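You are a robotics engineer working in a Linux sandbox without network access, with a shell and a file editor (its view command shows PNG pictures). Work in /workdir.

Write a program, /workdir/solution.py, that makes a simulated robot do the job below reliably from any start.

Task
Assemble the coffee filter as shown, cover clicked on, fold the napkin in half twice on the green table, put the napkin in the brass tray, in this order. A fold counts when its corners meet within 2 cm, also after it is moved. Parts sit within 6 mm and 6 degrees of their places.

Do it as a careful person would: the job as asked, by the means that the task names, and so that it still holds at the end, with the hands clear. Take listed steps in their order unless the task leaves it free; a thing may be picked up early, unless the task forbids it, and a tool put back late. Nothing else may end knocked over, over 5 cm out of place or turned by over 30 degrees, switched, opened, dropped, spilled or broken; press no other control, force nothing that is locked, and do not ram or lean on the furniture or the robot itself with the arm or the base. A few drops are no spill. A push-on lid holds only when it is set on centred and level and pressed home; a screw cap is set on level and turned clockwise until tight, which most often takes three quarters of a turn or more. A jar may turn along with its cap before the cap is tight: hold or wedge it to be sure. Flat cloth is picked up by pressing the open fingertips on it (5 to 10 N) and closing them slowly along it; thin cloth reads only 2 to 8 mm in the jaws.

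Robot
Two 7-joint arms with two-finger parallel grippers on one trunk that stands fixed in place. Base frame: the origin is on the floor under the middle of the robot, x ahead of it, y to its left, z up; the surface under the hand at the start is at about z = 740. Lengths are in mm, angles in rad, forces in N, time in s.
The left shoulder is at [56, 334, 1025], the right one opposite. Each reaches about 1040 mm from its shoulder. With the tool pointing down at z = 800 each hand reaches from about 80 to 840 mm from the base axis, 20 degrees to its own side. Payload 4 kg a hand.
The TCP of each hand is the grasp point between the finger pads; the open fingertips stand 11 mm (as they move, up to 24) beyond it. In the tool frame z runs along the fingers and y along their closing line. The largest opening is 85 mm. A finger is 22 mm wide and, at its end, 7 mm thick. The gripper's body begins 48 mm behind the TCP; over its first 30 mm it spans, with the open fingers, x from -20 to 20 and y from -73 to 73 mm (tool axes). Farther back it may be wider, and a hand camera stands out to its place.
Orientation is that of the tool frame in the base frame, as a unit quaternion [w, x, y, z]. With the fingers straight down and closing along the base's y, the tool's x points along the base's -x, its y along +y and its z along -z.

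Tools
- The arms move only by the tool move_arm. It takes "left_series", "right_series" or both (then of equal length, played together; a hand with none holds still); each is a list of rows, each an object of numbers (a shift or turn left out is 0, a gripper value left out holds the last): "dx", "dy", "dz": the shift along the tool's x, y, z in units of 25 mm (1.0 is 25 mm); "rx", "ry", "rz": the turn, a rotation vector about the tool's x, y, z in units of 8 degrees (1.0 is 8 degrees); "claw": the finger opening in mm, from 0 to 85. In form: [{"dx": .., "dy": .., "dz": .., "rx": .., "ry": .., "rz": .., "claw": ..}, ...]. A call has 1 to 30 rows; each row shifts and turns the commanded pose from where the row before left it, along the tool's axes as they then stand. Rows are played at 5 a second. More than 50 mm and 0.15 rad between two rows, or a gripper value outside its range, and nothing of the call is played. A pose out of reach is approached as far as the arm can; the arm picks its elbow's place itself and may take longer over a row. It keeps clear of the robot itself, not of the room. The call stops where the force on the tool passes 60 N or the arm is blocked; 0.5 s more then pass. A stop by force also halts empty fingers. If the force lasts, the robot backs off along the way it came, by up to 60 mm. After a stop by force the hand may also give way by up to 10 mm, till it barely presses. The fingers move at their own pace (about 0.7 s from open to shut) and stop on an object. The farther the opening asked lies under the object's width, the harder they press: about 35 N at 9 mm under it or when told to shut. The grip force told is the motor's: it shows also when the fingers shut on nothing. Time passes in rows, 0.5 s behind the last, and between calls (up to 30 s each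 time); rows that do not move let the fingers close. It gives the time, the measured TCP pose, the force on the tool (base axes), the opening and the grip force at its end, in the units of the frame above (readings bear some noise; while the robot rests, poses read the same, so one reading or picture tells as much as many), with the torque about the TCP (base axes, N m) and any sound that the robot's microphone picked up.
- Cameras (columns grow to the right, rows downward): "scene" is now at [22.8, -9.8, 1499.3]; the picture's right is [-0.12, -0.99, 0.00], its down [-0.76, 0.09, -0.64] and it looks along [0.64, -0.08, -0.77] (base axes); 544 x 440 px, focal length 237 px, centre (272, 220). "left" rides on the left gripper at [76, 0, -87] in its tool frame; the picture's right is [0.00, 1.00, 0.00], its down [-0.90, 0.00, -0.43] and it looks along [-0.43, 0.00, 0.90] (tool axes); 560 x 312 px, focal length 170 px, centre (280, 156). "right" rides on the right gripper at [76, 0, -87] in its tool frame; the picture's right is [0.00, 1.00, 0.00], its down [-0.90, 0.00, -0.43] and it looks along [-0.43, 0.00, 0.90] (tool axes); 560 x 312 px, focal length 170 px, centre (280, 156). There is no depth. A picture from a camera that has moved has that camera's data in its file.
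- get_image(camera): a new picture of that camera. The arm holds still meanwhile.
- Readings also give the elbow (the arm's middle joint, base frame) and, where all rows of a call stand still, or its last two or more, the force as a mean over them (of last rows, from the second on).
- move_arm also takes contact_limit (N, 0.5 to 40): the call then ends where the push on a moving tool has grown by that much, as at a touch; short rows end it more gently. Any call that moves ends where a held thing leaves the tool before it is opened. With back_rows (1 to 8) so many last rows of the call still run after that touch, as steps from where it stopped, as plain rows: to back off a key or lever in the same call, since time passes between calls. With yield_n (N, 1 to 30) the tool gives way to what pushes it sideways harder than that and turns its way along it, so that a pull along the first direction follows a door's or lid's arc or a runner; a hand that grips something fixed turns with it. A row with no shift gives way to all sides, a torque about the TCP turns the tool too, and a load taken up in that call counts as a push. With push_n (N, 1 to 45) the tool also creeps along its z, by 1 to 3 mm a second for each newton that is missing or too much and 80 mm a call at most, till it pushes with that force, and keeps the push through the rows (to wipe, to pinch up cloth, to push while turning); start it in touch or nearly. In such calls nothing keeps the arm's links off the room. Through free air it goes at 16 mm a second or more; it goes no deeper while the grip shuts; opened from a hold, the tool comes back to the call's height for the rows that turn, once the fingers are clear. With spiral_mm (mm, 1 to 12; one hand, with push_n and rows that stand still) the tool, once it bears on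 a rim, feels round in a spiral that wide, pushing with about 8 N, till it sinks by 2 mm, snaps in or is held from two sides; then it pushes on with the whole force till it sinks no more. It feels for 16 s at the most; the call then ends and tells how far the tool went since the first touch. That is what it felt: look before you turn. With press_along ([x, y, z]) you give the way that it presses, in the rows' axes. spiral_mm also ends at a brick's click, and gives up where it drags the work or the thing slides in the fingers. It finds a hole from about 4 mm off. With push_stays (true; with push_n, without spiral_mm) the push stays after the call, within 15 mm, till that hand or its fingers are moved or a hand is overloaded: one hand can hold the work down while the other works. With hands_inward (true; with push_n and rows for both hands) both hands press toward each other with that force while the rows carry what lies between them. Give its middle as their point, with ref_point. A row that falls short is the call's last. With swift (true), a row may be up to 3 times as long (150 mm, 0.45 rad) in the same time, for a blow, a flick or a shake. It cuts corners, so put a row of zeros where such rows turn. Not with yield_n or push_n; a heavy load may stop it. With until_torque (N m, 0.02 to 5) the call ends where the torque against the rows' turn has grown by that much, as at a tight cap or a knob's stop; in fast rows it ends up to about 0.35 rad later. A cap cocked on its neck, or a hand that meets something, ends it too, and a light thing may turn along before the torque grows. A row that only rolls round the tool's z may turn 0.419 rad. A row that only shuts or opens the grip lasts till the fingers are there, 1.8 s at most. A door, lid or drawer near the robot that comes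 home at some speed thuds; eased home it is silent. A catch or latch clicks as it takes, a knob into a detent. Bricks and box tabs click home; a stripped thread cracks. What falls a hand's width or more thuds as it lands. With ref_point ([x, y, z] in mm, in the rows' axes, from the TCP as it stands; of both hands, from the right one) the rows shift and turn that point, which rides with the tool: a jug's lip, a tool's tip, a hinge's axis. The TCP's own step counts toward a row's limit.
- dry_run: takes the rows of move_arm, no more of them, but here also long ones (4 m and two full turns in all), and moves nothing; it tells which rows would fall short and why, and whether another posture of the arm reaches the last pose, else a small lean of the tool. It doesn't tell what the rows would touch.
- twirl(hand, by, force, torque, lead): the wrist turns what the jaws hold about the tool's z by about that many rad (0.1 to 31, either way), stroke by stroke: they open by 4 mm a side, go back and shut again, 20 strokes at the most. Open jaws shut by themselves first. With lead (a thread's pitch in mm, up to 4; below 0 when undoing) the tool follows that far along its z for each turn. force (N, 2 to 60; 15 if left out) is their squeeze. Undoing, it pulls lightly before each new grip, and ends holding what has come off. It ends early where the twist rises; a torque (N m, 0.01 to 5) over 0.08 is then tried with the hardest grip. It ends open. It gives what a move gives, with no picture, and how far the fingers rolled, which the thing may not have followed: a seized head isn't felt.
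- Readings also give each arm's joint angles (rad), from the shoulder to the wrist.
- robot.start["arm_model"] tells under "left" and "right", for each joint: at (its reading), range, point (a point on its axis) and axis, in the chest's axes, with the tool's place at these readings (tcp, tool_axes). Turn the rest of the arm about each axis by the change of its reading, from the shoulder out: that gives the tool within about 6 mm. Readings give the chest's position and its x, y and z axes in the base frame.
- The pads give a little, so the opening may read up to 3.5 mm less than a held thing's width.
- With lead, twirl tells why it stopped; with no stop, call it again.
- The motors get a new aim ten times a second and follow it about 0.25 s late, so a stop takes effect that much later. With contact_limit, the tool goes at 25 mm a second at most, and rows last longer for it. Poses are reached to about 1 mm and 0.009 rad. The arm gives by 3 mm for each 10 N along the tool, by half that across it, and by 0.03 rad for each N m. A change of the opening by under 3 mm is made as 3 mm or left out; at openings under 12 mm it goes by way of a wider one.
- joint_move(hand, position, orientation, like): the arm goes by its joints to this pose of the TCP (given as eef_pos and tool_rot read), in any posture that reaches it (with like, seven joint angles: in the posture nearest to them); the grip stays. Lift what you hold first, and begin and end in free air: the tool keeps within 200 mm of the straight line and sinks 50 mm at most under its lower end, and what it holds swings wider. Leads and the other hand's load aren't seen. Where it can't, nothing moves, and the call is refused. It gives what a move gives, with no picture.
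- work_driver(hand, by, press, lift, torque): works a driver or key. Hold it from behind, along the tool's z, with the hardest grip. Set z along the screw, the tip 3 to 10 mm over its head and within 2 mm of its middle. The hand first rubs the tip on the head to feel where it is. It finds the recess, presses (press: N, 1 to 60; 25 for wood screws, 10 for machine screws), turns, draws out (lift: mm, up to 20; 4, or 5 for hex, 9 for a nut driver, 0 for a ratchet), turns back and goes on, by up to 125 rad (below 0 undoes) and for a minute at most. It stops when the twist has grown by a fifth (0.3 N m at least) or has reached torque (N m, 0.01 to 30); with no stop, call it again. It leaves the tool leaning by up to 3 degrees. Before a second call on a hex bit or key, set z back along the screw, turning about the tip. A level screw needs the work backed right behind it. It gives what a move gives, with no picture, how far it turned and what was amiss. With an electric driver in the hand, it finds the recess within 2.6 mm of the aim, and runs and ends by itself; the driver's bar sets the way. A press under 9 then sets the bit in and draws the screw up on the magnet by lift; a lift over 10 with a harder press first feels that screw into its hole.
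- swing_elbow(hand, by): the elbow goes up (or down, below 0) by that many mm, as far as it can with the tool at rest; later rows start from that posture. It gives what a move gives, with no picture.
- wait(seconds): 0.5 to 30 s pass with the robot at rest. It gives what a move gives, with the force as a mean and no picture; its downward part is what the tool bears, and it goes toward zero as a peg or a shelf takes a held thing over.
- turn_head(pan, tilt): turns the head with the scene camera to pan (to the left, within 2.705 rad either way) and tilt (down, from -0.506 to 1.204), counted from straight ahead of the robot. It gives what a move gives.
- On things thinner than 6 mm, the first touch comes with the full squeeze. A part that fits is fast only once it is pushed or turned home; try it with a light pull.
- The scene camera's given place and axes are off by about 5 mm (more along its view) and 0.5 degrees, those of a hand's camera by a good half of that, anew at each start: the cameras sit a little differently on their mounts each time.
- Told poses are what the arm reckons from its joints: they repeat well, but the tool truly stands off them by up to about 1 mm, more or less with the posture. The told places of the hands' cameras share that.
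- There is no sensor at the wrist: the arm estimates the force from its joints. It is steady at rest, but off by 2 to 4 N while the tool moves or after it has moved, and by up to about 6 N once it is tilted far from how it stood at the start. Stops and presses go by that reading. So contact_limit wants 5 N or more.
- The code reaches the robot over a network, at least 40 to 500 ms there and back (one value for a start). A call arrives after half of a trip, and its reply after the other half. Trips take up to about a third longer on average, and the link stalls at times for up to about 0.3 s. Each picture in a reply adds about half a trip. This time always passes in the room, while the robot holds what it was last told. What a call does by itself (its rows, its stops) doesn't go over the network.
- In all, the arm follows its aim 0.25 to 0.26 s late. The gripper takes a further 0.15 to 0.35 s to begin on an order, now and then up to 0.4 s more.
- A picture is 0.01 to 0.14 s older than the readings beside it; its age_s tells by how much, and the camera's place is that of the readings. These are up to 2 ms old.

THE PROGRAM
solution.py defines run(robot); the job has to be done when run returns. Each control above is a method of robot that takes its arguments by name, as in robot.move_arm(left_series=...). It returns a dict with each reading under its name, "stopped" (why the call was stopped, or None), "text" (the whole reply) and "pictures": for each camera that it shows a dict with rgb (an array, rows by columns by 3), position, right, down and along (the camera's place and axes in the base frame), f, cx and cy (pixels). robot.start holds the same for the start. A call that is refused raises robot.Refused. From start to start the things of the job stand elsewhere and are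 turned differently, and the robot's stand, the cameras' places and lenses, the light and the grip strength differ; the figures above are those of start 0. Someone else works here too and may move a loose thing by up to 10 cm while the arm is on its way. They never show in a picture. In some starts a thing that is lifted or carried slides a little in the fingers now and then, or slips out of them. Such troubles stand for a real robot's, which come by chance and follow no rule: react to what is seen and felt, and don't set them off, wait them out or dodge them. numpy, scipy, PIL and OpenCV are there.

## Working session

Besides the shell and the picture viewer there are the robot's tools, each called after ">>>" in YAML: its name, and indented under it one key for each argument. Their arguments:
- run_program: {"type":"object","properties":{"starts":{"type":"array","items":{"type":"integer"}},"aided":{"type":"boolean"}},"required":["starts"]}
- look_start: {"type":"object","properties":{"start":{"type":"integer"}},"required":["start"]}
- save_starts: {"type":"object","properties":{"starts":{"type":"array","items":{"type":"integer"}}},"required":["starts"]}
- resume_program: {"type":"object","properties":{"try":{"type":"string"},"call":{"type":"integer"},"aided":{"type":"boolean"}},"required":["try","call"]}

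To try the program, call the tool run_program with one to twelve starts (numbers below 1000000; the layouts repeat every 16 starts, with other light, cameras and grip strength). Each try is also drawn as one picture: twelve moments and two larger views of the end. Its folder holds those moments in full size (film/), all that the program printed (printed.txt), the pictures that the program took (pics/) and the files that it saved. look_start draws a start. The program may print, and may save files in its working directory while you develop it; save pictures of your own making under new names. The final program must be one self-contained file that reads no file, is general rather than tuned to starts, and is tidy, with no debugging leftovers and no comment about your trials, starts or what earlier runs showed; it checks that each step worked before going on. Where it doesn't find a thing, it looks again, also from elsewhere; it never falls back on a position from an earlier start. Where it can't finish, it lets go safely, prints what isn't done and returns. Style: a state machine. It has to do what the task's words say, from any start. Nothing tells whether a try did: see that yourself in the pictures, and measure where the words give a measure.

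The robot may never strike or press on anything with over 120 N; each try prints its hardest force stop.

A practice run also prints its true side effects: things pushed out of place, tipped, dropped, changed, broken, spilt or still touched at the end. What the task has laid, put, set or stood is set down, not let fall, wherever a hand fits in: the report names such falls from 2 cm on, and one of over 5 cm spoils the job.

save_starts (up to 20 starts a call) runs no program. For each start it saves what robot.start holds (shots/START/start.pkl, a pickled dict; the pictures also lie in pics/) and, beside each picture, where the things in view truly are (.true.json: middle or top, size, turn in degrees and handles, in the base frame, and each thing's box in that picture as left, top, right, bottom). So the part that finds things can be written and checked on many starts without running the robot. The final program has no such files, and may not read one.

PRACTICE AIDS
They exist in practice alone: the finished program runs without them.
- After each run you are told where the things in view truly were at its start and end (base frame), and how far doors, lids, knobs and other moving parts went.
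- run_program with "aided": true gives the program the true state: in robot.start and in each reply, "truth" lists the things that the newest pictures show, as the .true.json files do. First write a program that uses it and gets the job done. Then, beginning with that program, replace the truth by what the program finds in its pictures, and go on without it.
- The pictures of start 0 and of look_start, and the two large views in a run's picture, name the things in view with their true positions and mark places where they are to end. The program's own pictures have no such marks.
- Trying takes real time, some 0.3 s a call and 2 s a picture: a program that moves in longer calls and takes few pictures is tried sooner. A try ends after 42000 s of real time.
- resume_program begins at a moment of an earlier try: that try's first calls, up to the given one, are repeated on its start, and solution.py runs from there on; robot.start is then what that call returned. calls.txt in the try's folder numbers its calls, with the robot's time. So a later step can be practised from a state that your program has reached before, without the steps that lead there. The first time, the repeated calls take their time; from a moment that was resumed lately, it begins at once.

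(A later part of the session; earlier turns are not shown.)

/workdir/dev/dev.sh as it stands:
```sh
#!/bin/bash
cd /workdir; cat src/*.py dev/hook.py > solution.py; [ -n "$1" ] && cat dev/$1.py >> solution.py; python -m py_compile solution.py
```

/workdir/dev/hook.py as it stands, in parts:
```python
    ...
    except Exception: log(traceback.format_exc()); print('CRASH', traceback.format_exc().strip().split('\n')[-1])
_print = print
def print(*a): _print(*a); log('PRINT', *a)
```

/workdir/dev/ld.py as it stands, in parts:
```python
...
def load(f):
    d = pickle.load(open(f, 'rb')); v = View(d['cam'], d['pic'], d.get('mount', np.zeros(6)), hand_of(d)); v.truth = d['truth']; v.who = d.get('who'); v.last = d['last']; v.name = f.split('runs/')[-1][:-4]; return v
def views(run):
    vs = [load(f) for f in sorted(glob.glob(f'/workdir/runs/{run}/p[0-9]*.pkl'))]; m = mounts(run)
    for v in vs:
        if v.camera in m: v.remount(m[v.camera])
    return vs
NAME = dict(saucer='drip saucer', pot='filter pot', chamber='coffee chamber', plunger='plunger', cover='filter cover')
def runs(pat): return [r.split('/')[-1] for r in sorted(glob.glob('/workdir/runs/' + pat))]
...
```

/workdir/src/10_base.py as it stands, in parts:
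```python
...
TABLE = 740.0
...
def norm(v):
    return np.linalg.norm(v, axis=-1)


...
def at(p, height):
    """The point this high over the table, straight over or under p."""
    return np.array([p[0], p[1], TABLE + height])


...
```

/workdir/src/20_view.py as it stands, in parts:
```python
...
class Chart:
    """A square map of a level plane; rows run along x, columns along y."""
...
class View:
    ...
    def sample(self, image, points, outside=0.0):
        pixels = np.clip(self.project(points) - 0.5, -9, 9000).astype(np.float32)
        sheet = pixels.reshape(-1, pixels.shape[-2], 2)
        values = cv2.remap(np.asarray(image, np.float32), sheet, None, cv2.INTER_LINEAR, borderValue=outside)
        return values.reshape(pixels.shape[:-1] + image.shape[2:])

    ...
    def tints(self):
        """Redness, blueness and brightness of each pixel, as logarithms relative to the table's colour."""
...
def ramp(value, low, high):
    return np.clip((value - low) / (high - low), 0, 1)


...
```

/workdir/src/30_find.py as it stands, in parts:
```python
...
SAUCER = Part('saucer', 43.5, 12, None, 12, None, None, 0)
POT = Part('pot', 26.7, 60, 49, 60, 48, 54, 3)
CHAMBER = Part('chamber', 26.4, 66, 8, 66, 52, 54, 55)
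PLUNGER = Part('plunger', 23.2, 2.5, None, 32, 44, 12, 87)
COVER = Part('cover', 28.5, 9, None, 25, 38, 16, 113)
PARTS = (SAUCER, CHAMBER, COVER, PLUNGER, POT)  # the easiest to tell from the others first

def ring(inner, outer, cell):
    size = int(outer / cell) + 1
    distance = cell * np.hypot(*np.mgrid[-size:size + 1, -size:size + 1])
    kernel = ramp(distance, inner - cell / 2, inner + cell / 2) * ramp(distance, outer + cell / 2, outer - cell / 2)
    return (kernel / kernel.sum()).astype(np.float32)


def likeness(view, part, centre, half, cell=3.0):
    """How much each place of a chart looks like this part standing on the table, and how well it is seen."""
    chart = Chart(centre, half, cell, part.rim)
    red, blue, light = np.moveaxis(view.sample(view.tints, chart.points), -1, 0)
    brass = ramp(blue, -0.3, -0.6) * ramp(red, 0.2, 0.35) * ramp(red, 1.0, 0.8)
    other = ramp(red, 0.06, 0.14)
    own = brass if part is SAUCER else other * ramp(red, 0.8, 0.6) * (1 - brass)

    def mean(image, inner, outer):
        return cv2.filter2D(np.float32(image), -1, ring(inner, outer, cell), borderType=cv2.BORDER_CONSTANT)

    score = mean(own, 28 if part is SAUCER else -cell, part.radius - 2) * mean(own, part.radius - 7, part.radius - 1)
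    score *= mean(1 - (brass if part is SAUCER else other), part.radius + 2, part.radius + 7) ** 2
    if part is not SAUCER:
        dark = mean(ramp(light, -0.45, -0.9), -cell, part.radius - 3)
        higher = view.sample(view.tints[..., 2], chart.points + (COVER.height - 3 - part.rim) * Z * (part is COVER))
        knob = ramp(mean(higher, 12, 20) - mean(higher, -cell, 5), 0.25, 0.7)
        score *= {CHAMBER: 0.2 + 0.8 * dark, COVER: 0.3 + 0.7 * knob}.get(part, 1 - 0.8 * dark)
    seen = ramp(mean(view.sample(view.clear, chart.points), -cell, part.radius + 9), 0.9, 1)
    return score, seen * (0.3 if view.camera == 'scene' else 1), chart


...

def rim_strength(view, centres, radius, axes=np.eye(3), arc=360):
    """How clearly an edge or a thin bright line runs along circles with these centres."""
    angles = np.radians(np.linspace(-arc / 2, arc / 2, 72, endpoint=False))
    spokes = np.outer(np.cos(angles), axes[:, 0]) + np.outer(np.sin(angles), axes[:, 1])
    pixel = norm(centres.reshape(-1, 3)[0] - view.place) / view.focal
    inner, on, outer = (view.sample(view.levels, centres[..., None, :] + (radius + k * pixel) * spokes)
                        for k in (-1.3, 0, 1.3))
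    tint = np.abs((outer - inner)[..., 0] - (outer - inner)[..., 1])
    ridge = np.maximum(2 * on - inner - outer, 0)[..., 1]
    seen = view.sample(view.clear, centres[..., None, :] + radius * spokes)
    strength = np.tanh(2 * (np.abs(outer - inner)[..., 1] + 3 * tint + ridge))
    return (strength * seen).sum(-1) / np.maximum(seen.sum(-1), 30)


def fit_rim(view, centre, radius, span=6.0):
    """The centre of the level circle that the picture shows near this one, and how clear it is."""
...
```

```bash
cd /workdir; python - <<'E'
s = open('/workdir/src/30_find.py').read()
a = s.index("def likeness("); b = s.index("def rim_strength(")
s = s[:a] + '''def likeness(view, part, chart):
    """How much the colours at each place of a chart are those of this part, and how well that place is seen."""
    red, blue, light = np.moveaxis(view.sample(view.tints, chart.points), -1, 0)
    brass = ramp(blue, -0.3, -0.6) * ramp(red, 0.2, 0.35) * ramp(red, 1.0, 0.8)
    other = ramp(red, 0.06, 0.14)
    own = brass if part is SAUCER else other * ramp(red, 0.8, 0.6) * (1 - brass)

    def mean(image, inner, outer):
        return cv2.filter2D(np.float32(image), -1, ring(inner, outer, chart.cell), borderType=cv2.BORDER_REPLICATE)

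    score = mean(own, 28 if part is SAUCER else -9, part.radius - 2) * mean(own, part.radius - 7, part.radius - 1)
    score *= ramp(mean(1 - (brass if part is SAUCER else other), part.radius + 2, part.radius + 7), 0.1, 0.85)
    if part is not SAUCER:
        dark = mean(ramp(light, -0.45, -0.9), -9, part.radius - 3)
        higher = view.sample(view.tints[..., 2], chart.points + (COVER.height - 3 - part.rim) * Z * (part is COVER))
        knob = ramp(mean(higher, 12, 20) - mean(higher, -9, 5), 0.25, 0.7)
        score *= {CHAMBER: 0.2 + 0.8 * dark, COVER: 0.3 + 0.7 * knob}.get(part, 1 - 0.8 * dark)
    steepness = (view.place[2] - TABLE) / norm(chart.points - view.place)
    return score, ramp(mean(view.sample(view.clear, chart.points), -9, part.radius + 5), 0.9, 1) * steepness ** 3


def find_parts(views, parts, centre, half, taken=()):
    """Where these parts stand, away from the places taken; those that are not seen are left out."""
    offers = []
    for part in parts:
        chart = Chart(centre, half + part.radius, 3, part.rim)
        scores, weights = np.swapaxes([likeness(view, part, chart) for view in views], 0, 1)
        score = (scores * weights).sum(0) / (0.08 + weights.sum(0))
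        for i, j in np.argwhere((score == ndimage.maximum_filter(score, 11)) & (score > 0.2)):
            rims = [fit_rim(view, chart.points[i, j], part.radius, 4)[1] if weight else 0
                    for view, weight in zip(views, weights[:, i, j])]
            offers.append((score[i, j] ** 0.5 * np.average(rims, weights=weights[:, i, j]), part, at(chart.points[i, j], 0)))
    found = {}
    for merit, part, place in sorted(offers, key=lambda offer: -offer[0]):
        if merit > 0.45 and part not in found and all(norm(place - other) > 48 for other in [*taken, *found.values()]):
            found[part] = place
    find_parts.offers = offers
    return found


''' + s[b:]
s = s.replace("PARTS = (SAUCER, CHAMBER, COVER, PLUNGER, POT)  # the easiest to tell from the others first", "PARTS = (SAUCER, POT, CHAMBER, PLUNGER, COVER)")
open('/workdir/src/30_find.py', 'w').write(s)
E
cat > /tmp/c.py <<'E'
exec(open('/workdir/dev/ld.py').read())
for run in runs(sys.argv[1]):
    vs = views(run); T = {}
    for v in vs[:7]: T = {**v.truth, **T}
    c = T['napkin']['centre']; e = T['green table']['top'][0] - 352.5; out = []
    use = [v for v in vs if v.camera == 'left' and v.who and any(w.startswith(('survey', 'take_stock')) for w in v.who) and v.hand.p[2] > 920][int(sys.argv[2]):int(sys.argv[3])]
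    t0 = time.time(); f = find_parts(use, PARTS, [e + 240, c[1] + 390], 290); t0 = time.time() - t0
    for part in PARTS:
        t = T.get(NAME[part.name])
        if not t: continue
        good = max([m for m, p, q in find_parts.offers if p is part and norm(q[:2] - t['centre'][:2]) < 8], default=0)
        bad = max([(round(m, 2), *[n[:2] for n in NAME if NAME[n] in T and norm(q[:2] - T[NAME[n]]['centre'][:2]) < 40]) for m, p, q in find_parts.offers if p is part and norm(q[:2] - t['centre'][:2]) >= 8], default=(0,))
        ok = part in f and norm(f[part][:2] - t['centre'][:2]) < 8
        out.append('%s %.2f/%s%s' % (part.name[:2], good, ''.join(map(str, bad)), '' if ok else ' MISS' if part not in f else ' WRONG'))
    print(run, len(use), ' | '.join(out), '%.1fs' % t0)
E
python /tmp/c.py '058*' 0 4
```

```text
058_start0 4 sa 0.79/0 | po 0.48/0.67co | ch 0.93/0.29 | pl 0.84/0.41co | co 0.92/0.38ch 1.3s
058_start1 4 sa 0.84/0 | po 0.00/0.8 MISS | ch 0.67/0.43po | pl 0.00/0.5co MISS | co 0.86/0.32ch 1.0s
058_start2 4 sa 0.85/0 | po 0.93/0.7co | ch 0.92/0.3 | pl 0.80/0.42co | co 0.86/0.41ch 1.0s
058_start3 4 sa 0.59/0 | po 0.82/0.5ch | ch 0.90/0 | pl 0.74/0.36 | co 0.00/0.34 MISS 1.0s
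058_start4 4 sa 0.86/0 | po 0.94/0.45co | ch 0.98/0 | pl 0.84/0.47co | co 0.93/0.52ch 1.2s
058_start5 4 sa 0.87/0 | po 0.76/0.64co | ch 0.81/0 | pl 0.80/0.39co | co 0.84/0.33ch 1.3s
058_start6 4 sa 0.83/0 | po 0.89/0.46ch | ch 0.93/0.33 | pl 0.79/0.41co | co 0.89/0.62ch 1.2s
058_start7 4 sa 0.86/0 | po 0.81/0.65co | ch 0.00/0 MISS | pl 0.92/0.44co | co 0.95/0 1.1s
```

```bash
cd /workdir; dev/dev.sh
```

```text
(no output)
```

>>> run_program:
  starts: [0,1,3,4,5,6,7,8]
  aided: true

```text
start 0: the program crashed; ended at 7 s after 1 calls; force stops 0; side effects: none; picture: runs/059_start0/film.png
truly, at the start (base frame, mm): drip saucer middle [560.0, 142.0, 746.0], turned -93.0 degrees; filter pot middle [783.0, 162.0, 770.0], turned 178.0 degrees; coffee chamber middle [506.0, 315.0, 773.0], turned 84.0 degrees; plunger middle [662.0, 160.0, 756.0], turned -167.0 degrees; filter cover middle [599.0, 378.0, 752.0], turned -34.0 degrees; napkin middle [642.0, -95.0, 740.0], its own corners [[468.0, 85.0, 741.0], [465.0, -259.0, 741.0], [807.0, -268.0, 741.0], [810.0, 75.0, 741.0]], 100% lying open; green table top [713.0, -100.0, 740.0], turned -90.0 degrees; tray top [635.0, -484.0, 744.0], turned -67.0 degrees; brass tray middle [635.0, -484.0, 751.0], turned -67.0 degrees
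truly, at the end (base frame, mm): drip saucer middle [560.0, 142.0, 746.0], turned -93.0 degrees; filter pot middle [783.0, 162.0, 770.0], turned 178.0 degrees; coffee chamber middle [506.0, 315.0, 773.0], turned 84.0 degrees; plunger middle [662.0, 160.0, 756.0], turned -167.0 degrees; filter cover middle [599.0, 378.0, 752.0], turned -34.0 degrees; napkin middle [642.0, -95.0, 740.0], its own corners [[468.0, 85.0, 741.0], [465.0, -259.0, 741.0], [807.0, -268.0, 741.0], [810.0, 75.0, 741.0]], 100% lying open; green table top [713.0, -100.0, 740.0], turned -90.0 degrees; tray top [635.0, -484.0, 744.0], turned -67.0 degrees; brass tray middle [635.0, -484.0, 751.0], turned -67.0 degrees
Traceback (most recent call last):
  File "solution.py", line 966, in run
    try: Job(Spy(robot)).run()
         ~~~~~~~~~~~~~~~~~~~^^
  File "solution.py", line 907, in run
    state = state()
  File "solution.py", line 640, in survey
    arms.travel(**PARK)
    ~~~~~~~~~~~^^^^^^^^
  File "solution.py", line 206, in travel
    self.move(step=48, **{hand: self.route(hand, goal, count) for hand, goal in goals.items()})
    ~~~~~~~~~^^^^^^^^^^^^^^^^^^^^^^^^^^^^^^^^^^^^^^^^^^^^^^^^^^^^^^^^^^^^^^^^^^^^^^^^^^^^^^^^^^
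  File "solution.py", line 149, in move
    if self.play({hand: poses[first:first + 30] for hand, poses in series.items()}, given):
       ~~~~~~~~~^^^^^^^^^^^^^^^^^^^^^^^^^^^^^^^^^^^^^^^^^^^^^^^^^^^^^^^^^^^^^^^^^^^^^^^^^^
  File "solution.py", line 155, in play
    self.last = self.robot.move_arm(**rows, **options)
                ~~~~~~~~~~~~~~~~~~~^^^^^^^^^^^^^^^^^^^
  File "solution.py", line 951, in call
    log(f'#{s.n}', name, rep.get('time'), *who, {k: v for k, v in kw.items() if 'series' not in k} or '', *[f"{h[0]} {rep[h + '_eef_pos']} F{rep[h + '_force']} w{rep[h + '_grip_width']} g{rep[h + '_grip_force']}" for h in hands if h + '_eef_pos' in rep])
    ~~~^^^^^^^^^^^^^^^^^^^^^^^^^^^^^^^^^^^^^^^^^^^^^^^^^^^^^^^^^^^^^^^^^^^^^^^^^^^^^^^^^^^^^^^^^^^^^^^^^^^^^^^^^^^^^^^^^^^^^^^^^^^^^^^^^^^^^^^^^^^^^^^^^^^^^^^^^^^^^^^^^^^^^^^^^^^^^^^^^^^^^^^^^^^^^^^^^^^^^^^^^^^^^^^^^^^^^^^^^^^^^^^^^^^^^^^^^^^^^^^^^^^^^^^
  File "solution.py", line 931, in log
    def log(*a): print(*a, file=_log, flush=True)
                 ~~~~~^^^^^^^^^^^^^^^^^^^^^^^^^^^
TypeError: print() got an unexpected keyword argument 'file'

During handling of the above exception, another exception occurred:

Traceback (most recent call last):
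  File "solution.py", line 967, in run
    except Exception: log(traceback.format_exc()); print('CRASH', traceback.format_exc().strip().split('\n')[-1])
                      ~~~^^^^^^^^^^^^^^^^^^^^^^^^
  File "solution.py", line 931, in log
    def log(*a): print(*a, file=_log, flush=True)
                 ~~~~~^^^^^^^^^^^^^^^^^^^^^^^^^^^
TypeError: print() got an unexpected keyword argument 'file'

start 1: the program crashed; ended at 4 s after 1 calls; force stops 0; side effects: none; picture: runs/059_start1/film.png
truly, at the start (base frame, mm): drip saucer middle [499.0, 452.0, 746.0], turned -81.0 degrees; filter pot middle [516.0, 212.0, 770.0], turned 29.0 degrees; coffee chamber middle [422.0, 184.0, 773.0], turned 107.0 degrees; plunger middle [626.0, 241.0, 756.0], turned 11.0 degrees; filter cover middle [482.0, 338.0, 752.0], turned -74.0 degrees; napkin middle [467.0, -62.0, 740.0], its own corners [[297.0, 121.0, 741.0], [287.0, -222.0, 741.0], [628.0, -239.0, 741.0], [638.0, 104.0, 741.0]], 100% lying open; green table top [613.0, -50.0, 740.0], turned -90.0 degrees; tray top [539.0, -443.0, 744.0], turned -86.0 degrees; leaflet middle [793.0, 295.0, 873.0], turned -96.0 degrees
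truly, at the end (base frame, mm): drip saucer middle [499.0, 452.0, 746.0], turned -81.0 degrees; filter pot middle [516.0, 212.0, 770.0], turned 29.0 degrees; coffee chamber middle [422.0, 184.0, 773.0], turned 107.0 degrees; plunger middle [626.0, 241.0, 756.0], turned 11.0 degrees; filter cover middle [482.0, 338.0, 752.0], turned -74.0 degrees; napkin middle [467.0, -62.0, 740.0], its own corners [[297.0, 121.0, 741.0], [287.0, -222.0, 741.0], [628.0, -239.0, 741.0], [638.0, 104.0, 741.0]], 100% lying open; green table top [613.0, -50.0, 740.0], turned -90.0 degrees; tray top [539.0, -443.0, 744.0], turned -86.0 degrees; brass tray middle [539.0, -443.0, 751.0], turned -86.0 degrees; cooling bowl middle [770.0, -420.0, 759.0], turned 90.0 degrees
Traceback (most recent call last):
  File "solution.py", line 966, in run
    try: Job(Spy(robot)).run()
         ~~~~~~~~~~~~~~~~~~~^^
  File "solution.py", line 907, in run
    state = state()
  File "solution.py", line 640, in survey
    arms.travel(**PARK)
    ~~~~~~~~~~~^^^^^^^^
  File "solution.py", line 206, in travel
    self.move(step=48, **{hand: self.route(hand, goal, count) for hand, goal in goals.items()})
    ~~~~~~~~~^^^^^^^^^^^^^^^^^^^^^^^^^^^^^^^^^^^^^^^^^^^^^^^^^^^^^^^^^^^^^^^^^^^^^^^^^^^^^^^^^^
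  File "solution.py", line 149, in move
    if self.play({hand: poses[first:first + 30] for hand, poses in series.items()}, given):
       ~~~~~~~~~^^^^^^^^^^^^^^^^^^^^^^^^^^^^^^^^^^^^^^^^^^^^^^^^^^^^^^^^^^^^^^^^^^^^^^^^^^
  File "solution.py", line 155, in play
    self.last = self.robot.move_arm(**rows, **options)
                ~~~~~~~~~~~~~~~~~~~^^^^^^^^^^^^^^^^^^^
  File "solution.py", line 951, in call
    log(f'#{s.n}', name, rep.get('time'), *who, {k: v for k, v in kw.items() if 'series' not in k} or '', *[f"{h[0]} {rep[h + '_eef_pos']} F{rep[h + '_force']} w{rep[h + '_grip_width']} g{rep[h + '_grip_force']}" for h in hands if h + '_eef_pos' in rep])
    ~~~^^^^^^^^^^^^^^^^^^^^^^^^^^^^^^^^^^^^^^^^^^^^^^^^^^^^^^^^^^^^^^^^^^^^^^^^^^^^^^^^^^^^^^^^^^^^^^^^^^^^^^^^^^^^^^^^^^^^^^^^^^^^^^^^^^^^^^^^^^^^^^^^^^^^^^^^^^^^^^^^^^^^^^^^^^^^^^^^^^^^^^^^^^^^^^^^^^^^^^^^^^^^^^^^^^^^^^^^^^^^^^^^^^^^^^^^^^^^^^^^^^^^^^^
  File "solution.py", line 931, in log
    def log(*a): print(*a, file=_log, flush=True)
                 ~~~~~^^^^^^^^^^^^^^^^^^^^^^^^^^^
TypeError: print() got an unexpected keyword argument 'file'

During handling of the above exception, another exception occurred:

Traceback (most recent call last):
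  File "solution.py", line 967, in run
    except Exception: log(traceback.format_exc()); print('CRASH', traceback.format_exc().strip().split('\n')[-1])
                      ~~~^^^^^^^^^^^^^^^^^^^^^^^^
  File "solution.py", line 931, in log
    def log(*a): print(*a, file=_log, flush=True)
                 ~~~~~^^^^^^^^^^^^^^^^^^^^^^^^^^^
TypeError: print() got an unexpected keyword argument 'file'

start 3: the program crashed; ended at 3 s after 1 calls; force stops 0; side effects: none; picture: runs/059_start3/film.png
truly, at the start (base frame, mm): drip saucer middle [575.0, 332.0, 746.0], turned 73.0 degrees; filter pot middle [495.0, 528.0, 770.0], turned -80.0 degrees; coffee chamber middle [699.0, 471.0, 773.0], turned -148.0 degrees; plunger middle [458.0, 310.0, 756.0], turned 103.0 degrees; filter cover middle [742.0, 297.0, 752.0], turned -177.0 degrees; napkin middle [619.0, 38.0, 740.0], its own corners [[452.0, 224.0, 741.0], [437.0, -120.0, 741.0], [778.0, -141.0, 741.0], [793.0, 202.0, 741.0]], 100% lying open; green table top [762.0, 50.0, 740.0], turned -90.0 degrees; tray top [597.0, -323.0, 744.0], turned -61.0 degrees
truly, at the end (base frame, mm): drip saucer middle [575.0, 332.0, 746.0], turned 73.0 degrees; filter pot middle [495.0, 528.0, 770.0], turned -80.0 degrees; coffee chamber middle [699.0, 471.0, 773.0], turned -148.0 degrees; plunger middle [458.0, 310.0, 756.0], turned 103.0 degrees; filter cover middle [742.0, 297.0, 752.0], turned -177.0 degrees; napkin middle [619.0, 38.0, 740.0], its own corners [[452.0, 224.0, 741.0], [437.0, -120.0, 741.0], [778.0, -141.0, 741.0], [793.0, 202.0, 741.0]], 100% lying open; green table top [762.0, 50.0, 740.0], turned -90.0 degrees; tray top [597.0, -323.0, 744.0], turned -61.0 degrees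; brass tray middle [597.0, -323.0, 751.0], turned -61.0 degrees
Traceback (most recent call last):
  File "solution.py", line 966, in run
    try: Job(Spy(robot)).run()
         ~~~~~~~~~~~~~~~~~~~^^
  File "solution.py", line 907, in run
    state = state()
  File "solution.py", line 640, in survey
    arms.travel(**PARK)
    ~~~~~~~~~~~^^^^^^^^
  File "solution.py", line 206, in travel
    self.move(step=48, **{hand: self.route(hand, goal, count) for hand, goal in goals.items()})
    ~~~~~~~~~^^^^^^^^^^^^^^^^^^^^^^^^^^^^^^^^^^^^^^^^^^^^^^^^^^^^^^^^^^^^^^^^^^^^^^^^^^^^^^^^^^
  File "solution.py", line 149, in move
    if self.play({hand: poses[first:first + 30] for hand, poses in series.items()}, given):
       ~~~~~~~~~^^^^^^^^^^^^^^^^^^^^^^^^^^^^^^^^^^^^^^^^^^^^^^^^^^^^^^^^^^^^^^^^^^^^^^^^^^
  File "solution.py", line 155, in play
    self.last = self.robot.move_arm(**rows, **options)
                ~~~~~~~~~~~~~~~~~~~^^^^^^^^^^^^^^^^^^^
  File "solution.py", line 951, in call
    log(f'#{s.n}', name, rep.get('time'), *who, {k: v for k, v in kw.items() if 'series' not in k} or '', *[f"{h[0]} {rep[h + '_eef_pos']} F{rep[h + '_force']} w{rep[h + '_grip_width']} g{rep[h + '_grip_force']}" for h in hands if h + '_eef_pos' in rep])
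    ~~~^^^^^^^^^^^^^^^^^^^^^^^^^^^^^^^^^^^^^^^^^^^^^^^^^^^^^^^^^^^^^^^^^^^^^^^^^^^^^^^^^^^^^^^^^^^^^^^^^^^^^^^^^^^^^^^^^^^^^^^^^^^^^^^^^^^^^^^^^^^^^^^^^^^^^^^^^^^^^^^^^^^^^^^^^^^^^^^^^^^^^^^^^^^^^^^^^^^^^^^^^^^^^^^^^^^^^^^^^^^^^^^^^^^^^^^^^^^^^^^^^^^^^^^
  File "solution.py", line 931, in log
    def log(*a): print(*a, file=_log, flush=True)
                 ~~~~~^^^^^^^^^^^^^^^^^^^^^^^^^^^
TypeError: print() got an unexpected keyword argument 'file'

During handling of the above exception, another exception occurred:

Traceback (most recent call last):
  File "solution.py", line 967, in run
    except Exception: log(traceback.format_exc()); print('CRASH', traceback.format_exc().strip().split('\n')[-1])
                      ~~~^^^^^^^^^^^^^^^^^^^^^^^^
  File "solution.py", line 931, in log
    def log(*a): print(*a, file=_log, flush=True)
                 ~~~~~^^^^^^^^^^^^^^^^^^^^^^^^^^^
TypeError: print() got an unexpected keyword argument 'file'

start 4: the program crashed; ended at 3 s after 1 calls; force stops 0; side effects: none; picture: runs/059_start4/film.png
truly, at the start (base frame, mm): drip saucer middle [728.0, 240.0, 746.0], turned 15.0 degrees; filter pot middle [697.0, 350.0, 770.0], turned 158.0 degrees; coffee chamber middle [605.0, 407.0, 773.0], turned -55.0 degrees; plunger middle [426.0, 239.0, 756.0], turned 177.0 degrees; filter cover middle [528.0, 292.0, 752.0], turned -119.0 degrees; napkin middle [609.0, -9.0, 740.0], its own corners [[456.0, 189.0, 741.0], [415.0, -152.0, 741.0], [754.0, -199.0, 741.0], [794.0, 141.0, 741.0]], 100% lying open; green table top [712.0, 0.0, 740.0], turned -90.0 degrees; tray top [607.0, -335.0, 744.0], turned -88.0 degrees; brass tray middle [607.0, -335.0, 751.0], turned -88.0 degrees; leaflet middle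 [914.0, 213.0, 873.0], turned -94.0 degrees; coffee beaker middle [880.0, -250.0, 775.0], turned 90.0 degrees
truly, at the end (base frame, mm): drip saucer middle [728.0, 240.0, 746.0], turned 15.0 degrees; filter pot middle [697.0, 350.0, 770.0], turned 158.0 degrees; coffee chamber middle [605.0, 407.0, 773.0], turned -55.0 degrees; plunger middle [426.0, 239.0, 756.0], turned 177.0 degrees; filter cover middle [528.0, 292.0, 752.0], turned -119.0 degrees; napkin middle [609.0, -9.0, 740.0], its own corners [[456.0, 189.0, 741.0], [415.0, -152.0, 741.0], [754.0, -199.0, 741.0], [794.0, 141.0, 741.0]], 100% lying open; green table top [712.0, 0.0, 740.0], turned -90.0 degrees; tray top [607.0, -335.0, 744.0], turned -88.0 degrees; brass tray middle [607.0, -335.0, 751.0], turned -88.0 degrees
Traceback (most recent call last):
  File "solution.py", line 966, in run
    try: Job(Spy(robot)).run()
         ~~~~~~~~~~~~~~~~~~~^^
  File "solution.py", line 907, in run
    state = state()
  File "solution.py", line 640, in survey
    arms.travel(**PARK)
    ~~~~~~~~~~~^^^^^^^^
  File "solution.py", line 206, in travel
    self.move(step=48, **{hand: self.route(hand, goal, count) for hand, goal in goals.items()})
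    ~~~~~~~~~^^^^^^^^^^^^^^^^^^^^^^^^^^^^^^^^^^^^^^^^^^^^^^^^^^^^^^^^^^^^^^^^^^^^^^^^^^^^^^^^^^
  File "solution.py", line 149, in move
    if self.play({hand: poses[first:first + 30] for hand, poses in series.items()}, given):
       ~~~~~~~~~^^^^^^^^^^^^^^^^^^^^^^^^^^^^^^^^^^^^^^^^^^^^^^^^^^^^^^^^^^^^^^^^^^^^^^^^^^
  File "solution.py", line 155, in play
    self.last = self.robot.move_arm(**rows, **options)
                ~~~~~~~~~~~~~~~~~~~^^^^^^^^^^^^^^^^^^^
  File "solution.py", line 951, in call
    log(f'#{s.n}', name, rep.get('time'), *who, {k: v for k, v in kw.items() if 'series' not in k} or '', *[f"{h[0]} {rep[h + '_eef_pos']} F{rep[h + '_force']} w{rep[h + '_grip_width']} g{rep[h + '_grip_force']}" for h in hands if h + '_eef_pos' in rep])
    ~~~^^^^^^^^^^^^^^^^^^^^^^^^^^^^^^^^^^^^^^^^^^^^^^^^^^^^^^^^^^^^^^^^^^^^^^^^^^^^^^^^^^^^^^^^^^^^^^^^^^^^^^^^^^^^^^^^^^^^^^^^^^^^^^^^^^^^^^^^^^^^^^^^^^^^^^^^^^^^^^^^^^^^^^^^^^^^^^^^^^^^^^^^^^^^^^^^^^^^^^^^^^^^^^^^^^^^^^^^^^^^^^^^^^^^^^^^^^^^^^^^^^^^^^^
  File "solution.py", line 931, in log
    def log(*a): print(*a, file=_log, flush=True)
                 ~~~~~^^^^^^^^^^^^^^^^^^^^^^^^^^^
TypeError: print() got an unexpected keyword argument 'file'

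During handling of the above exception, another exception occurred:

Traceback (most recent call last):
  File "solution.py", line 967, in run
    except Exception: log(traceback.format_exc()); print('CRASH', traceback.format_exc().strip().split('\n')[-1])
                      ~~~^^^^^^^^^^^^^^^^^^^^^^^^
  File "solution.py", line 931, in log
    def log(*a): print(*a, file=_log, flush=True)
                 ~~~~~^^^^^^^^^^^^^^^^^^^^^^^^^^^
TypeError: print() got an unexpected keyword argument 'file'

start 5: the program crashed; ended at 7 s after 1 calls; force stops 0; side effects: none; picture: runs/059_start5/film.png
truly, at the start (base frame, mm): drip saucer middle [714.0, 286.0, 746.0], turned -125.0 degrees; filter pot middle [552.0, 267.0, 770.0], turned -129.0 degrees; coffee chamber middle [763.0, 389.0, 773.0], turned 90.0 degrees; plunger middle [546.0, 520.0, 756.0], turned 163.0 degrees; filter cover middle [564.0, 377.0, 752.0], turned -5.0 degrees; napkin middle [679.0, -12.0, 740.0], its own corners [[493.0, 155.0, 741.0], [515.0, -188.0, 741.0], [856.0, -172.0, 741.0], [834.0, 170.0, 744.0]], 100% lying open; green table top [763.0, 0.0, 740.0], turned -90.0 degrees; tray top [686.0, -401.0, 744.0], turned -76.0 degrees
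truly, at the end (base frame, mm): drip saucer middle [714.0, 286.0, 746.0], turned -125.0 degrees; filter pot middle [552.0, 267.0, 770.0], turned -129.0 degrees; coffee chamber middle [763.0, 389.0, 773.0], turned 90.0 degrees; plunger middle [546.0, 520.0, 756.0], turned 163.0 degrees; filter cover middle [564.0, 377.0, 752.0], turned -5.0 degrees; napkin middle [679.0, -12.0, 740.0], its own corners [[493.0, 155.0, 741.0], [515.0, -188.0, 741.0], [856.0, -172.0, 741.0], [834.0, 170.0, 744.0]], 100% lying open; green table top [763.0, 0.0, 740.0], turned -90.0 degrees; tray top [686.0, -401.0, 744.0], turned -76.0 degrees; brass tray middle [686.0, -401.0, 751.0], turned -76.0 degrees
Traceback (most recent call last):
  File "solution.py", line 966, in run
    try: Job(Spy(robot)).run()
         ~~~~~~~~~~~~~~~~~~~^^
  File "solution.py", line 907, in run
    state = state()
  File "solution.py", line 640, in survey
    arms.travel(**PARK)
    ~~~~~~~~~~~^^^^^^^^
  File "solution.py", line 206, in travel
    self.move(step=48, **{hand: self.route(hand, goal, count) for hand, goal in goals.items()})
    ~~~~~~~~~^^^^^^^^^^^^^^^^^^^^^^^^^^^^^^^^^^^^^^^^^^^^^^^^^^^^^^^^^^^^^^^^^^^^^^^^^^^^^^^^^^
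  File "solution.py", line 149, in move
    if self.play({hand: poses[first:first + 30] for hand, poses in series.items()}, given):
       ~~~~~~~~~^^^^^^^^^^^^^^^^^^^^^^^^^^^^^^^^^^^^^^^^^^^^^^^^^^^^^^^^^^^^^^^^^^^^^^^^^^
  File "solution.py", line 155, in play
    self.last = self.robot.move_arm(**rows, **options)
                ~~~~~~~~~~~~~~~~~~~^^^^^^^^^^^^^^^^^^^
  File "solution.py", line 951, in call
    log(f'#{s.n}', name, rep.get('time'), *who, {k: v for k, v in kw.items() if 'series' not in k} or '', *[f"{h[0]} {rep[h + '_eef_pos']} F{rep[h + '_force']} w{rep[h + '_grip_width']} g{rep[h + '_grip_force']}" for h in hands if h + '_eef_pos' in rep])
    ~~~^^^^^^^^^^^^^^^^^^^^^^^^^^^^^^^^^^^^^^^^^^^^^^^^^^^^^^^^^^^^^^^^^^^^^^^^^^^^^^^^^^^^^^^^^^^^^^^^^^^^^^^^^^^^^^^^^^^^^^^^^^^^^^^^^^^^^^^^^^^^^^^^^^^^^^^^^^^^^^^^^^^^^^^^^^^^^^^^^^^^^^^^^^^^^^^^^^^^^^^^^^^^^^^^^^^^^^^^^^^^^^^^^^^^^^^^^^^^^^^^^^^^^^^
  File "solution.py", line 931, in log
    def log(*a): print(*a, file=_log, flush=True)
                 ~~~~~^^^^^^^^^^^^^^^^^^^^^^^^^^^
TypeError: print() got an unexpected keyword argument 'file'

During handling of the above exception, another exception occurred:

Traceback (most recent call last):
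  File "solution.py", line 967, in run
    except Exception: log(traceback.format_exc()); print('CRASH', traceback.format_exc().strip().split('\n')[-1])
                      ~~~^^^^^^^^^^^^^^^^^^^^^^^^
  File "solution.py", line 931, in log
    def log(*a): print(*a, file=_log, flush=True)
                 ~~~~~^^^^^^^^^^^^^^^^^^^^^^^^^^^
TypeError: print() got an unexpected keyword argument 'file'

start 6: the program crashed; ended at 4 s after 1 calls; force stops 0; side effects: none; picture: runs/059_start6/film.png
truly, at the start (base frame, mm): drip saucer middle [481.0, 364.0, 746.0], turned -122.0 degrees; filter pot middle [501.0, 481.0, 770.0], turned -120.0 degrees; coffee chamber middle [355.0, 574.0, 773.0], turned -152.0 degrees; plunger middle [338.0, 322.0, 756.0], turned 61.0 degrees; filter cover middle [356.0, 462.0, 752.0], turned 78.0 degrees; napkin middle [458.0, 67.0, 740.0], its own corners [[314.0, 271.0, 741.0], [258.0, -68.0, 741.0], [594.0, -130.0, 741.0], [650.0, 209.0, 741.0]], 100% lying open; green table top [562.0, 50.0, 740.0], turned -90.0 degrees; tray top [428.0, -334.0, 744.0], turned -98.0 degrees
truly, at the end (base frame, mm): drip saucer middle [481.0, 364.0, 746.0], turned -122.0 degrees; filter pot middle [501.0, 481.0, 770.0], turned -120.0 degrees; coffee chamber middle [355.0, 574.0, 773.0], turned -152.0 degrees; plunger middle [338.0, 322.0, 756.0], turned 61.0 degrees; filter cover middle [356.0, 462.0, 752.0], turned 78.0 degrees; napkin middle [458.0, 67.0, 740.0], its own corners [[314.0, 271.0, 741.0], [258.0, -68.0, 741.0], [594.0, -130.0, 741.0], [650.0, 209.0, 741.0]], 100% lying open; green table top [562.0, 50.0, 740.0], turned -90.0 degrees; tray top [428.0, -334.0, 744.0], turned -98.0 degrees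; brass tray middle [428.0, -334.0, 751.0], turned -98.0 degrees; cooling bowl middle [720.0, -320.0, 759.0], turned 90.0 degrees; leaflet middle [756.0, 290.0, 873.0], turned -93.0 degrees
Traceback (most recent call last):
  File "solution.py", line 966, in run
    try: Job(Spy(robot)).run()
         ~~~~~~~~~~~~~~~~~~~^^
  File "solution.py", line 907, in run
    state = state()
  File "solution.py", line 640, in survey
    arms.travel(**PARK)
    ~~~~~~~~~~~^^^^^^^^
  File "solution.py", line 206, in travel
    self.move(step=48, **{hand: self.route(hand, goal, count) for hand, goal in goals.items()})
    ~~~~~~~~~^^^^^^^^^^^^^^^^^^^^^^^^^^^^^^^^^^^^^^^^^^^^^^^^^^^^^^^^^^^^^^^^^^^^^^^^^^^^^^^^^^
  File "solution.py", line 149, in move
    if self.play({hand: poses[first:first + 30] for hand, poses in series.items()}, given):
       ~~~~~~~~~^^^^^^^^^^^^^^^^^^^^^^^^^^^^^^^^^^^^^^^^^^^^^^^^^^^^^^^^^^^^^^^^^^^^^^^^^^
  File "solution.py", line 155, in play
    self.last = self.robot.move_arm(**rows, **options)
                ~~~~~~~~~~~~~~~~~~~^^^^^^^^^^^^^^^^^^^
  File "solution.py", line 951, in call
    log(f'#{s.n}', name, rep.get('time'), *who, {k: v for k, v in kw.items() if 'series' not in k} or '', *[f"{h[0]} {rep[h + '_eef_pos']} F{rep[h + '_force']} w{rep[h + '_grip_width']} g{rep[h + '_grip_force']}" for h in hands if h + '_eef_pos' in rep])
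    ~~~^^^^^^^^^^^^^^^^^^^^^^^^^^^^^^^^^^^^^^^^^^^^^^^^^^^^^^^^^^^^^^^^^^^^^^^^^^^^^^^^^^^^^^^^^^^^^^^^^^^^^^^^^^^^^^^^^^^^^^^^^^^^^^^^^^^^^^^^^^^^^^^^^^^^^^^^^^^^^^^^^^^^^^^^^^^^^^^^^^^^^^^^^^^^^^^^^^^^^^^^^^^^^^^^^^^^^^^^^^^^^^^^^^^^^^^^^^^^^^^^^^^^^^^
  File "solution.py", line 931, in log
    def log(*a): print(*a, file=_log, flush=True)
                 ~~~~~^^^^^^^^^^^^^^^^^^^^^^^^^^^
TypeError: print() got an unexpected keyword argument 'file'

During handling of the above exception, another exception occurred:

Traceback (most recent call last):
  File "solution.py", line 967, in run
    except Exception: log(traceback.format_exc()); print('CRASH', traceback.format_exc().strip().split('\n')[-1])
                      ~~~^^^^^^^^^^^^^^^^^^^^^^^^
  File "solution.py", line 931, in log
    def log(*a): print(*a, file=_log, flush=True)
                 ~~~~~^^^^^^^^^^^^^^^^^^^^^^^^^^^
TypeError: print() got an unexpected keyword argument 'file'

start 7: the program crashed; ended at 3 s after 1 calls; force stops 0; side effects: none; picture: runs/059_start7/film.png
truly, at the start (base frame, mm): drip saucer middle [467.0, 344.0, 746.0], turned -108.0 degrees; filter pot middle [318.0, 387.0, 770.0], turned 122.0 degrees; coffee chamber middle [621.0, 333.0, 773.0], turned -146.0 degrees; plunger middle [429.0, 522.0, 756.0], turned 36.0 degrees; filter cover middle [625.0, 448.0, 752.0], turned 146.0 degrees; napkin middle [457.0, 80.0, 740.0], its own corners [[304.0, 277.0, 741.0], [264.0, -64.0, 741.0], [602.0, -110.0, 741.0], [642.0, 231.0, 741.0]], 100% lying open; green table top [612.0, 100.0, 740.0], turned -90.0 degrees; tray top [561.0, -249.0, 744.0], turned -92.0 degrees; brass tray middle [561.0, -249.0, 751.0], turned -92.0 degrees
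truly, at the end (base frame, mm): drip saucer middle [467.0, 344.0, 746.0], turned -108.0 degrees; filter pot middle [318.0, 387.0, 770.0], turned 122.0 degrees; coffee chamber middle [621.0, 333.0, 773.0], turned -146.0 degrees; plunger middle [429.0, 522.0, 756.0], turned 36.0 degrees; filter cover middle [625.0, 448.0, 752.0], turned 146.0 degrees; napkin middle [457.0, 80.0, 740.0], its own corners [[304.0, 277.0, 741.0], [264.0, -64.0, 741.0], [602.0, -110.0, 741.0], [642.0, 231.0, 741.0]], 100% lying open; green table top [612.0, 100.0, 740.0], turned -90.0 degrees; tray top [561.0, -249.0, 744.0], turned -92.0 degrees; brass tray middle [561.0, -249.0, 751.0], turned -92.0 degrees
Traceback (most recent call last):
  File "solution.py", line 966, in run
    try: Job(Spy(robot)).run()
         ~~~~~~~~~~~~~~~~~~~^^
  File "solution.py", line 907, in run
    state = state()
  File "solution.py", line 640, in survey
    arms.travel(**PARK)
    ~~~~~~~~~~~^^^^^^^^
  File "solution.py", line 206, in travel
    self.move(step=48, **{hand: self.route(hand, goal, count) for hand, goal in goals.items()})
    ~~~~~~~~~^^^^^^^^^^^^^^^^^^^^^^^^^^^^^^^^^^^^^^^^^^^^^^^^^^^^^^^^^^^^^^^^^^^^^^^^^^^^^^^^^^
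  File "solution.py", line 149, in move
    if self.play({hand: poses[first:first + 30] for hand, poses in series.items()}, given):
       ~~~~~~~~~^^^^^^^^^^^^^^^^^^^^^^^^^^^^^^^^^^^^^^^^^^^^^^^^^^^^^^^^^^^^^^^^^^^^^^^^^^
  File "solution.py", line 155, in play
    self.last = self.robot.move_arm(**rows, **options)
                ~~~~~~~~~~~~~~~~~~~^^^^^^^^^^^^^^^^^^^
  File "solution.py", line 951, in call
    log(f'#{s.n}', name, rep.get('time'), *who, {k: v for k, v in kw.items() if 'series' not in k} or '', *[f"{h[0]} {rep[h + '_eef_pos']} F{rep[h + '_force']} w{rep[h + '_grip_width']} g{rep[h + '_grip_force']}" for h in hands if h + '_eef_pos' in rep])
    ~~~^^^^^^^^^^^^^^^^^^^^^^^^^^^^^^^^^^^^^^^^^^^^^^^^^^^^^^^^^^^^^^^^^^^^^^^^^^^^^^^^^^^^^^^^^^^^^^^^^^^^^^^^^^^^^^^^^^^^^^^^^^^^^^^^^^^^^^^^^^^^^^^^^^^^^^^^^^^^^^^^^^^^^^^^^^^^^^^^^^^^^^^^^^^^^^^^^^^^^^^^^^^^^^^^^^^^^^^^^^^^^^^^^^^^^^^^^^^^^^^^^^^^^^^
  File "solution.py", line 931, in log
    def log(*a): print(*a, file=_log, flush=True)
                 ~~~~~^^^^^^^^^^^^^^^^^^^^^^^^^^^
TypeError: print() got an unexpected keyword argument 'file'

During handling of the above exception, another exception occurred:

Traceback (most recent call last):
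  File "solution.py", line 967, in run
    except Exception: log(traceback.format_exc()); print('CRASH', traceback.format_exc().strip().split('\n')[-1])
                      ~~~^^^^^^^^^^^^^^^^^^^^^^^^
  File "solution.py", line 931, in log
    def log(*a): print(*a, file=_log, flush=True)
                 ~~~~~^^^^^^^^^^^^^^^^^^^^^^^^^^^
TypeError: print() got an unexpected keyword argument 'file'

start 8: the program crashed; ended at 4 s after 1 calls; force stops 0; side effects: none; picture: runs/059_start8/film.png
truly, at the start (base frame, mm): drip saucer middle [408.0, 537.0, 746.0], turned 16.0 degrees; filter pot middle [551.0, 475.0, 770.0], turned -14.0 degrees; coffee chamber middle [522.0, 564.0, 773.0], turned -9.0 degrees; plunger middle [649.0, 348.0, 756.0], turned 141.0 degrees; filter cover middle [500.0, 387.0, 752.0], turned -179.0 degrees; napkin middle [522.0, 89.0, 740.0], its own corners [[325.0, 243.0, 741.0], [370.0, -97.0, 741.0], [710.0, -59.0, 741.0], [664.0, 282.0, 741.0]], 100% lying open; green table top [662.0, 100.0, 740.0], turned -90.0 degrees; tray top [510.0, -294.0, 744.0], turned -114.0 degrees; brass tray middle [510.0, -294.0, 751.0], turned -114.0 degrees; leaflet middle [847.0, 448.0, 873.0], turned -94.0 degrees
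truly, at the end (base frame, mm): drip saucer middle [408.0, 537.0, 746.0], turned 16.0 degrees; filter pot middle [551.0, 475.0, 770.0], turned -14.0 degrees; coffee chamber middle [522.0, 564.0, 773.0], turned -9.0 degrees; plunger middle [649.0, 348.0, 756.0], turned 141.0 degrees; filter cover middle [500.0, 387.0, 752.0], turned -179.0 degrees; napkin middle [522.0, 89.0, 740.0], its own corners [[325.0, 243.0, 741.0], [370.0, -97.0, 741.0], [710.0, -59.0, 741.0], [664.0, 282.0, 741.0]], 100% lying open; green table top [662.0, 100.0, 740.0], turned -90.0 degrees; tray top [510.0, -294.0, 744.0], turned -114.0 degrees; brass tray middle [510.0, -294.0, 751.0], turned -114.0 degrees
Traceback (most recent call last):
  File "solution.py", line 966, in run
    try: Job(Spy(robot)).run()
         ~~~~~~~~~~~~~~~~~~~^^
  File "solution.py", line 907, in run
    state = state()
  File "solution.py", line 640, in survey
    arms.travel(**PARK)
    ~~~~~~~~~~~^^^^^^^^
  File "solution.py", line 206, in travel
    self.move(step=48, **{hand: self.route(hand, goal, count) for hand, goal in goals.items()})
    ~~~~~~~~~^^^^^^^^^^^^^^^^^^^^^^^^^^^^^^^^^^^^^^^^^^^^^^^^^^^^^^^^^^^^^^^^^^^^^^^^^^^^^^^^^^
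  File "solution.py", line 149, in move
    if self.play({hand: poses[first:first + 30] for hand, poses in series.items()}, given):
       ~~~~~~~~~^^^^^^^^^^^^^^^^^^^^^^^^^^^^^^^^^^^^^^^^^^^^^^^^^^^^^^^^^^^^^^^^^^^^^^^^^^
  File "solution.py", line 155, in play
    self.last = self.robot.move_arm(**rows, **options)
                ~~~~~~~~~~~~~~~~~~~^^^^^^^^^^^^^^^^^^^
  File "solution.py", line 951, in call
    log(f'#{s.n}', name, rep.get('time'), *who, {k: v for k, v in kw.items() if 'series' not in k} or '', *[f"{h[0]} {rep[h + '_eef_pos']} F{rep[h + '_force']} w{rep[h + '_grip_width']} g{rep[h + '_grip_force']}" for h in hands if h + '_eef_pos' in rep])
    ~~~^^^^^^^^^^^^^^^^^^^^^^^^^^^^^^^^^^^^^^^^^^^^^^^^^^^^^^^^^^^^^^^^^^^^^^^^^^^^^^^^^^^^^^^^^^^^^^^^^^^^^^^^^^^^^^^^^^^^^^^^^^^^^^^^^^^^^^^^^^^^^^^^^^^^^^^^^^^^^^^^^^^^^^^^^^^^^^^^^^^^^^^^^^^^^^^^^^^^^^^^^^^^^^^^^^^^^^^^^^^^^^^^^^^^^^^^^^^^^^^^^^^^^^^
  File "solution.py", line 931, in log
    def log(*a): print(*a, file=_log, flush=True)
                 ~~~~~^^^^^^^^^^^^^^^^^^^^^^^^^^^
TypeError: print() got an unexpected keyword argument 'file'

During handling of the above exception, another exception occurred:

Traceback (most recent call last):
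  File "solution.py", line 967, in run
    except Exception: log(traceback.format_exc()); print('CRASH', traceback.format_exc().strip().split('\n')[-1])
                      ~~~^^^^^^^^^^^^^^^^^^^^^^^^
  File "solution.py", line 931, in log
    def log(*a): print(*a, file=_log, flush=True)
                 ~~~~~^^^^^^^^^^^^^^^^^^^^^^^^^^^
TypeError: print() got an unexpected keyword argument 'file'
```

```bash
cd /workdir; sed -i 's/^def log(\*a): print(\*a, file=_log, flush=True)/import builtins\ndef log(*a): builtins.print(*a, file=_log, flush=True)/; s/^_print = print$/_print = builtins.print/' dev/hook.py
cat > dev/mock.py <<'E'
"""python dev/mock.py RUN : smoke test of solution.py with a kinematic robot that replays RUN's nearest pictures"""
import glob, os, pickle, sys, numpy as np
from scipy.spatial.transform import Rotation as Rot
run = sys.argv[1]; recs = [pickle.load(open(f, 'rb')) for r in sys.argv[1:] for f in sorted(glob.glob(f'/workdir/runs/{r}/*.pkl'))]
recs = [d for d in recs if 'pic' in d]
os.makedirs('/tmp/mock', exist_ok=True); os.chdir('/tmp/mock')
class Robot:
    class Refused(Exception): pass
    def __init__(s):
        s.start = pickle.load(open(f'/workdir/shots/{int(run.split("start")[1]) % 16}/start.pkl', 'rb')); s.st = dict(s.start); s.st['stopped'] = None; s.st['text'] = ''; s.n = 0
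    def turn_head(s, **k): return dict(s.st)
    def wait(s, **k): return dict(s.st)
    def dry_run(s, **k): return dict(s.st, text='every row is in reach')
    def get_image(s, camera):
        c = [d for d in recs if d.get('cam', 'scene' if d['pic']['rgb'].shape[0] == 440 else 'x') == camera]
        if camera != 'scene':
            f = lambda d: np.linalg.norm(np.array(d['last'][camera + '_eef_pos']) - s.st[camera + '_eef_pos']) + 100 * (1 - abs(np.dot(d['last'][camera + '_tool_rot'], s.st[camera + '_tool_rot'])))
            c = [min(c, key=f)]
        return dict(s.st, pictures={camera: c[0]['pic']}, truth=list(c[0]['truth'].values()))
    def move_arm(s, **k):
        s.n += 1; assert s.n < 900
        for h in ('left', 'right'):
            rows = k.get(h + '_series')
            if not rows: continue
            assert len(rows) <= 30
            p = np.array(s.st[h + '_eef_pos'], float); w, x, y, z = s.st[h + '_tool_rot']; R = Rot.from_quat([x, y, z, w])
            for r in rows:
                t = np.array([r['dx'], r['dy'], r['dz']]) * 25; a = np.radians(8) * np.array([r['rx'], r['ry'], r['rz']]); assert np.linalg.norm(t) <= 50 and np.linalg.norm(a) <= .15, r
                p = p + R.apply(t); R = R * Rot.from_rotvec(a)
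                if 'claw' in r:
                    assert 0 <= r['claw'] <= 85; w0 = s.st[h + '_grip_width']; s.st[h + '_grip_width'] = r['claw'] or {78: 54, 36: 12, 40: 16}.get(round(w0), 2)
            x, y, z, w = R.as_quat(); s.st[h + '_eef_pos'] = np.round(p, 2).tolist(); s.st[h + '_tool_rot'] = [w, x, y, z]
        return dict(s.st, text='heard: snap' if 'push_n' in k else '', stopped='touch' if k.get('contact_limit', 10) < 10 else None)
g = {}; exec(compile(open('/workdir/solution.py').read(), 'solution.py', 'exec'), g); g['run'](Robot())
E
dev/dev.sh; python dev/mock.py 058_start2 | head -20; tail -3 /tmp/mock/log.txt | cut -c1-200
```

```text
fetch_part: the pot has slid in the fingers
fetch_part: the pot has slid in the fingers
fetch_part: the pot has slid in the fingers
fetch_part: the pot has slid in the fingers
fetch_part: the pot has slid in the fingers
fetch_part: the pot has slid in the fingers
fetch_part: the pot has slid in the fingers
fetch_part: the pot has slid in the fingers
fetch_part: the pot has slid in the fingers
not done
#144 move_arm 0.0 set_down:770 give_up:919  l [611.33, 516.96, 786.05] F[0.0, 0.0, 0.0] w68.0 g0.1
#145 move_arm 0.0 rise:632 set_down:771  l [611.33, 516.96, 890.0] F[0.0, 0.0, 0.0] w68.0 g0.1
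PRINT not done
```

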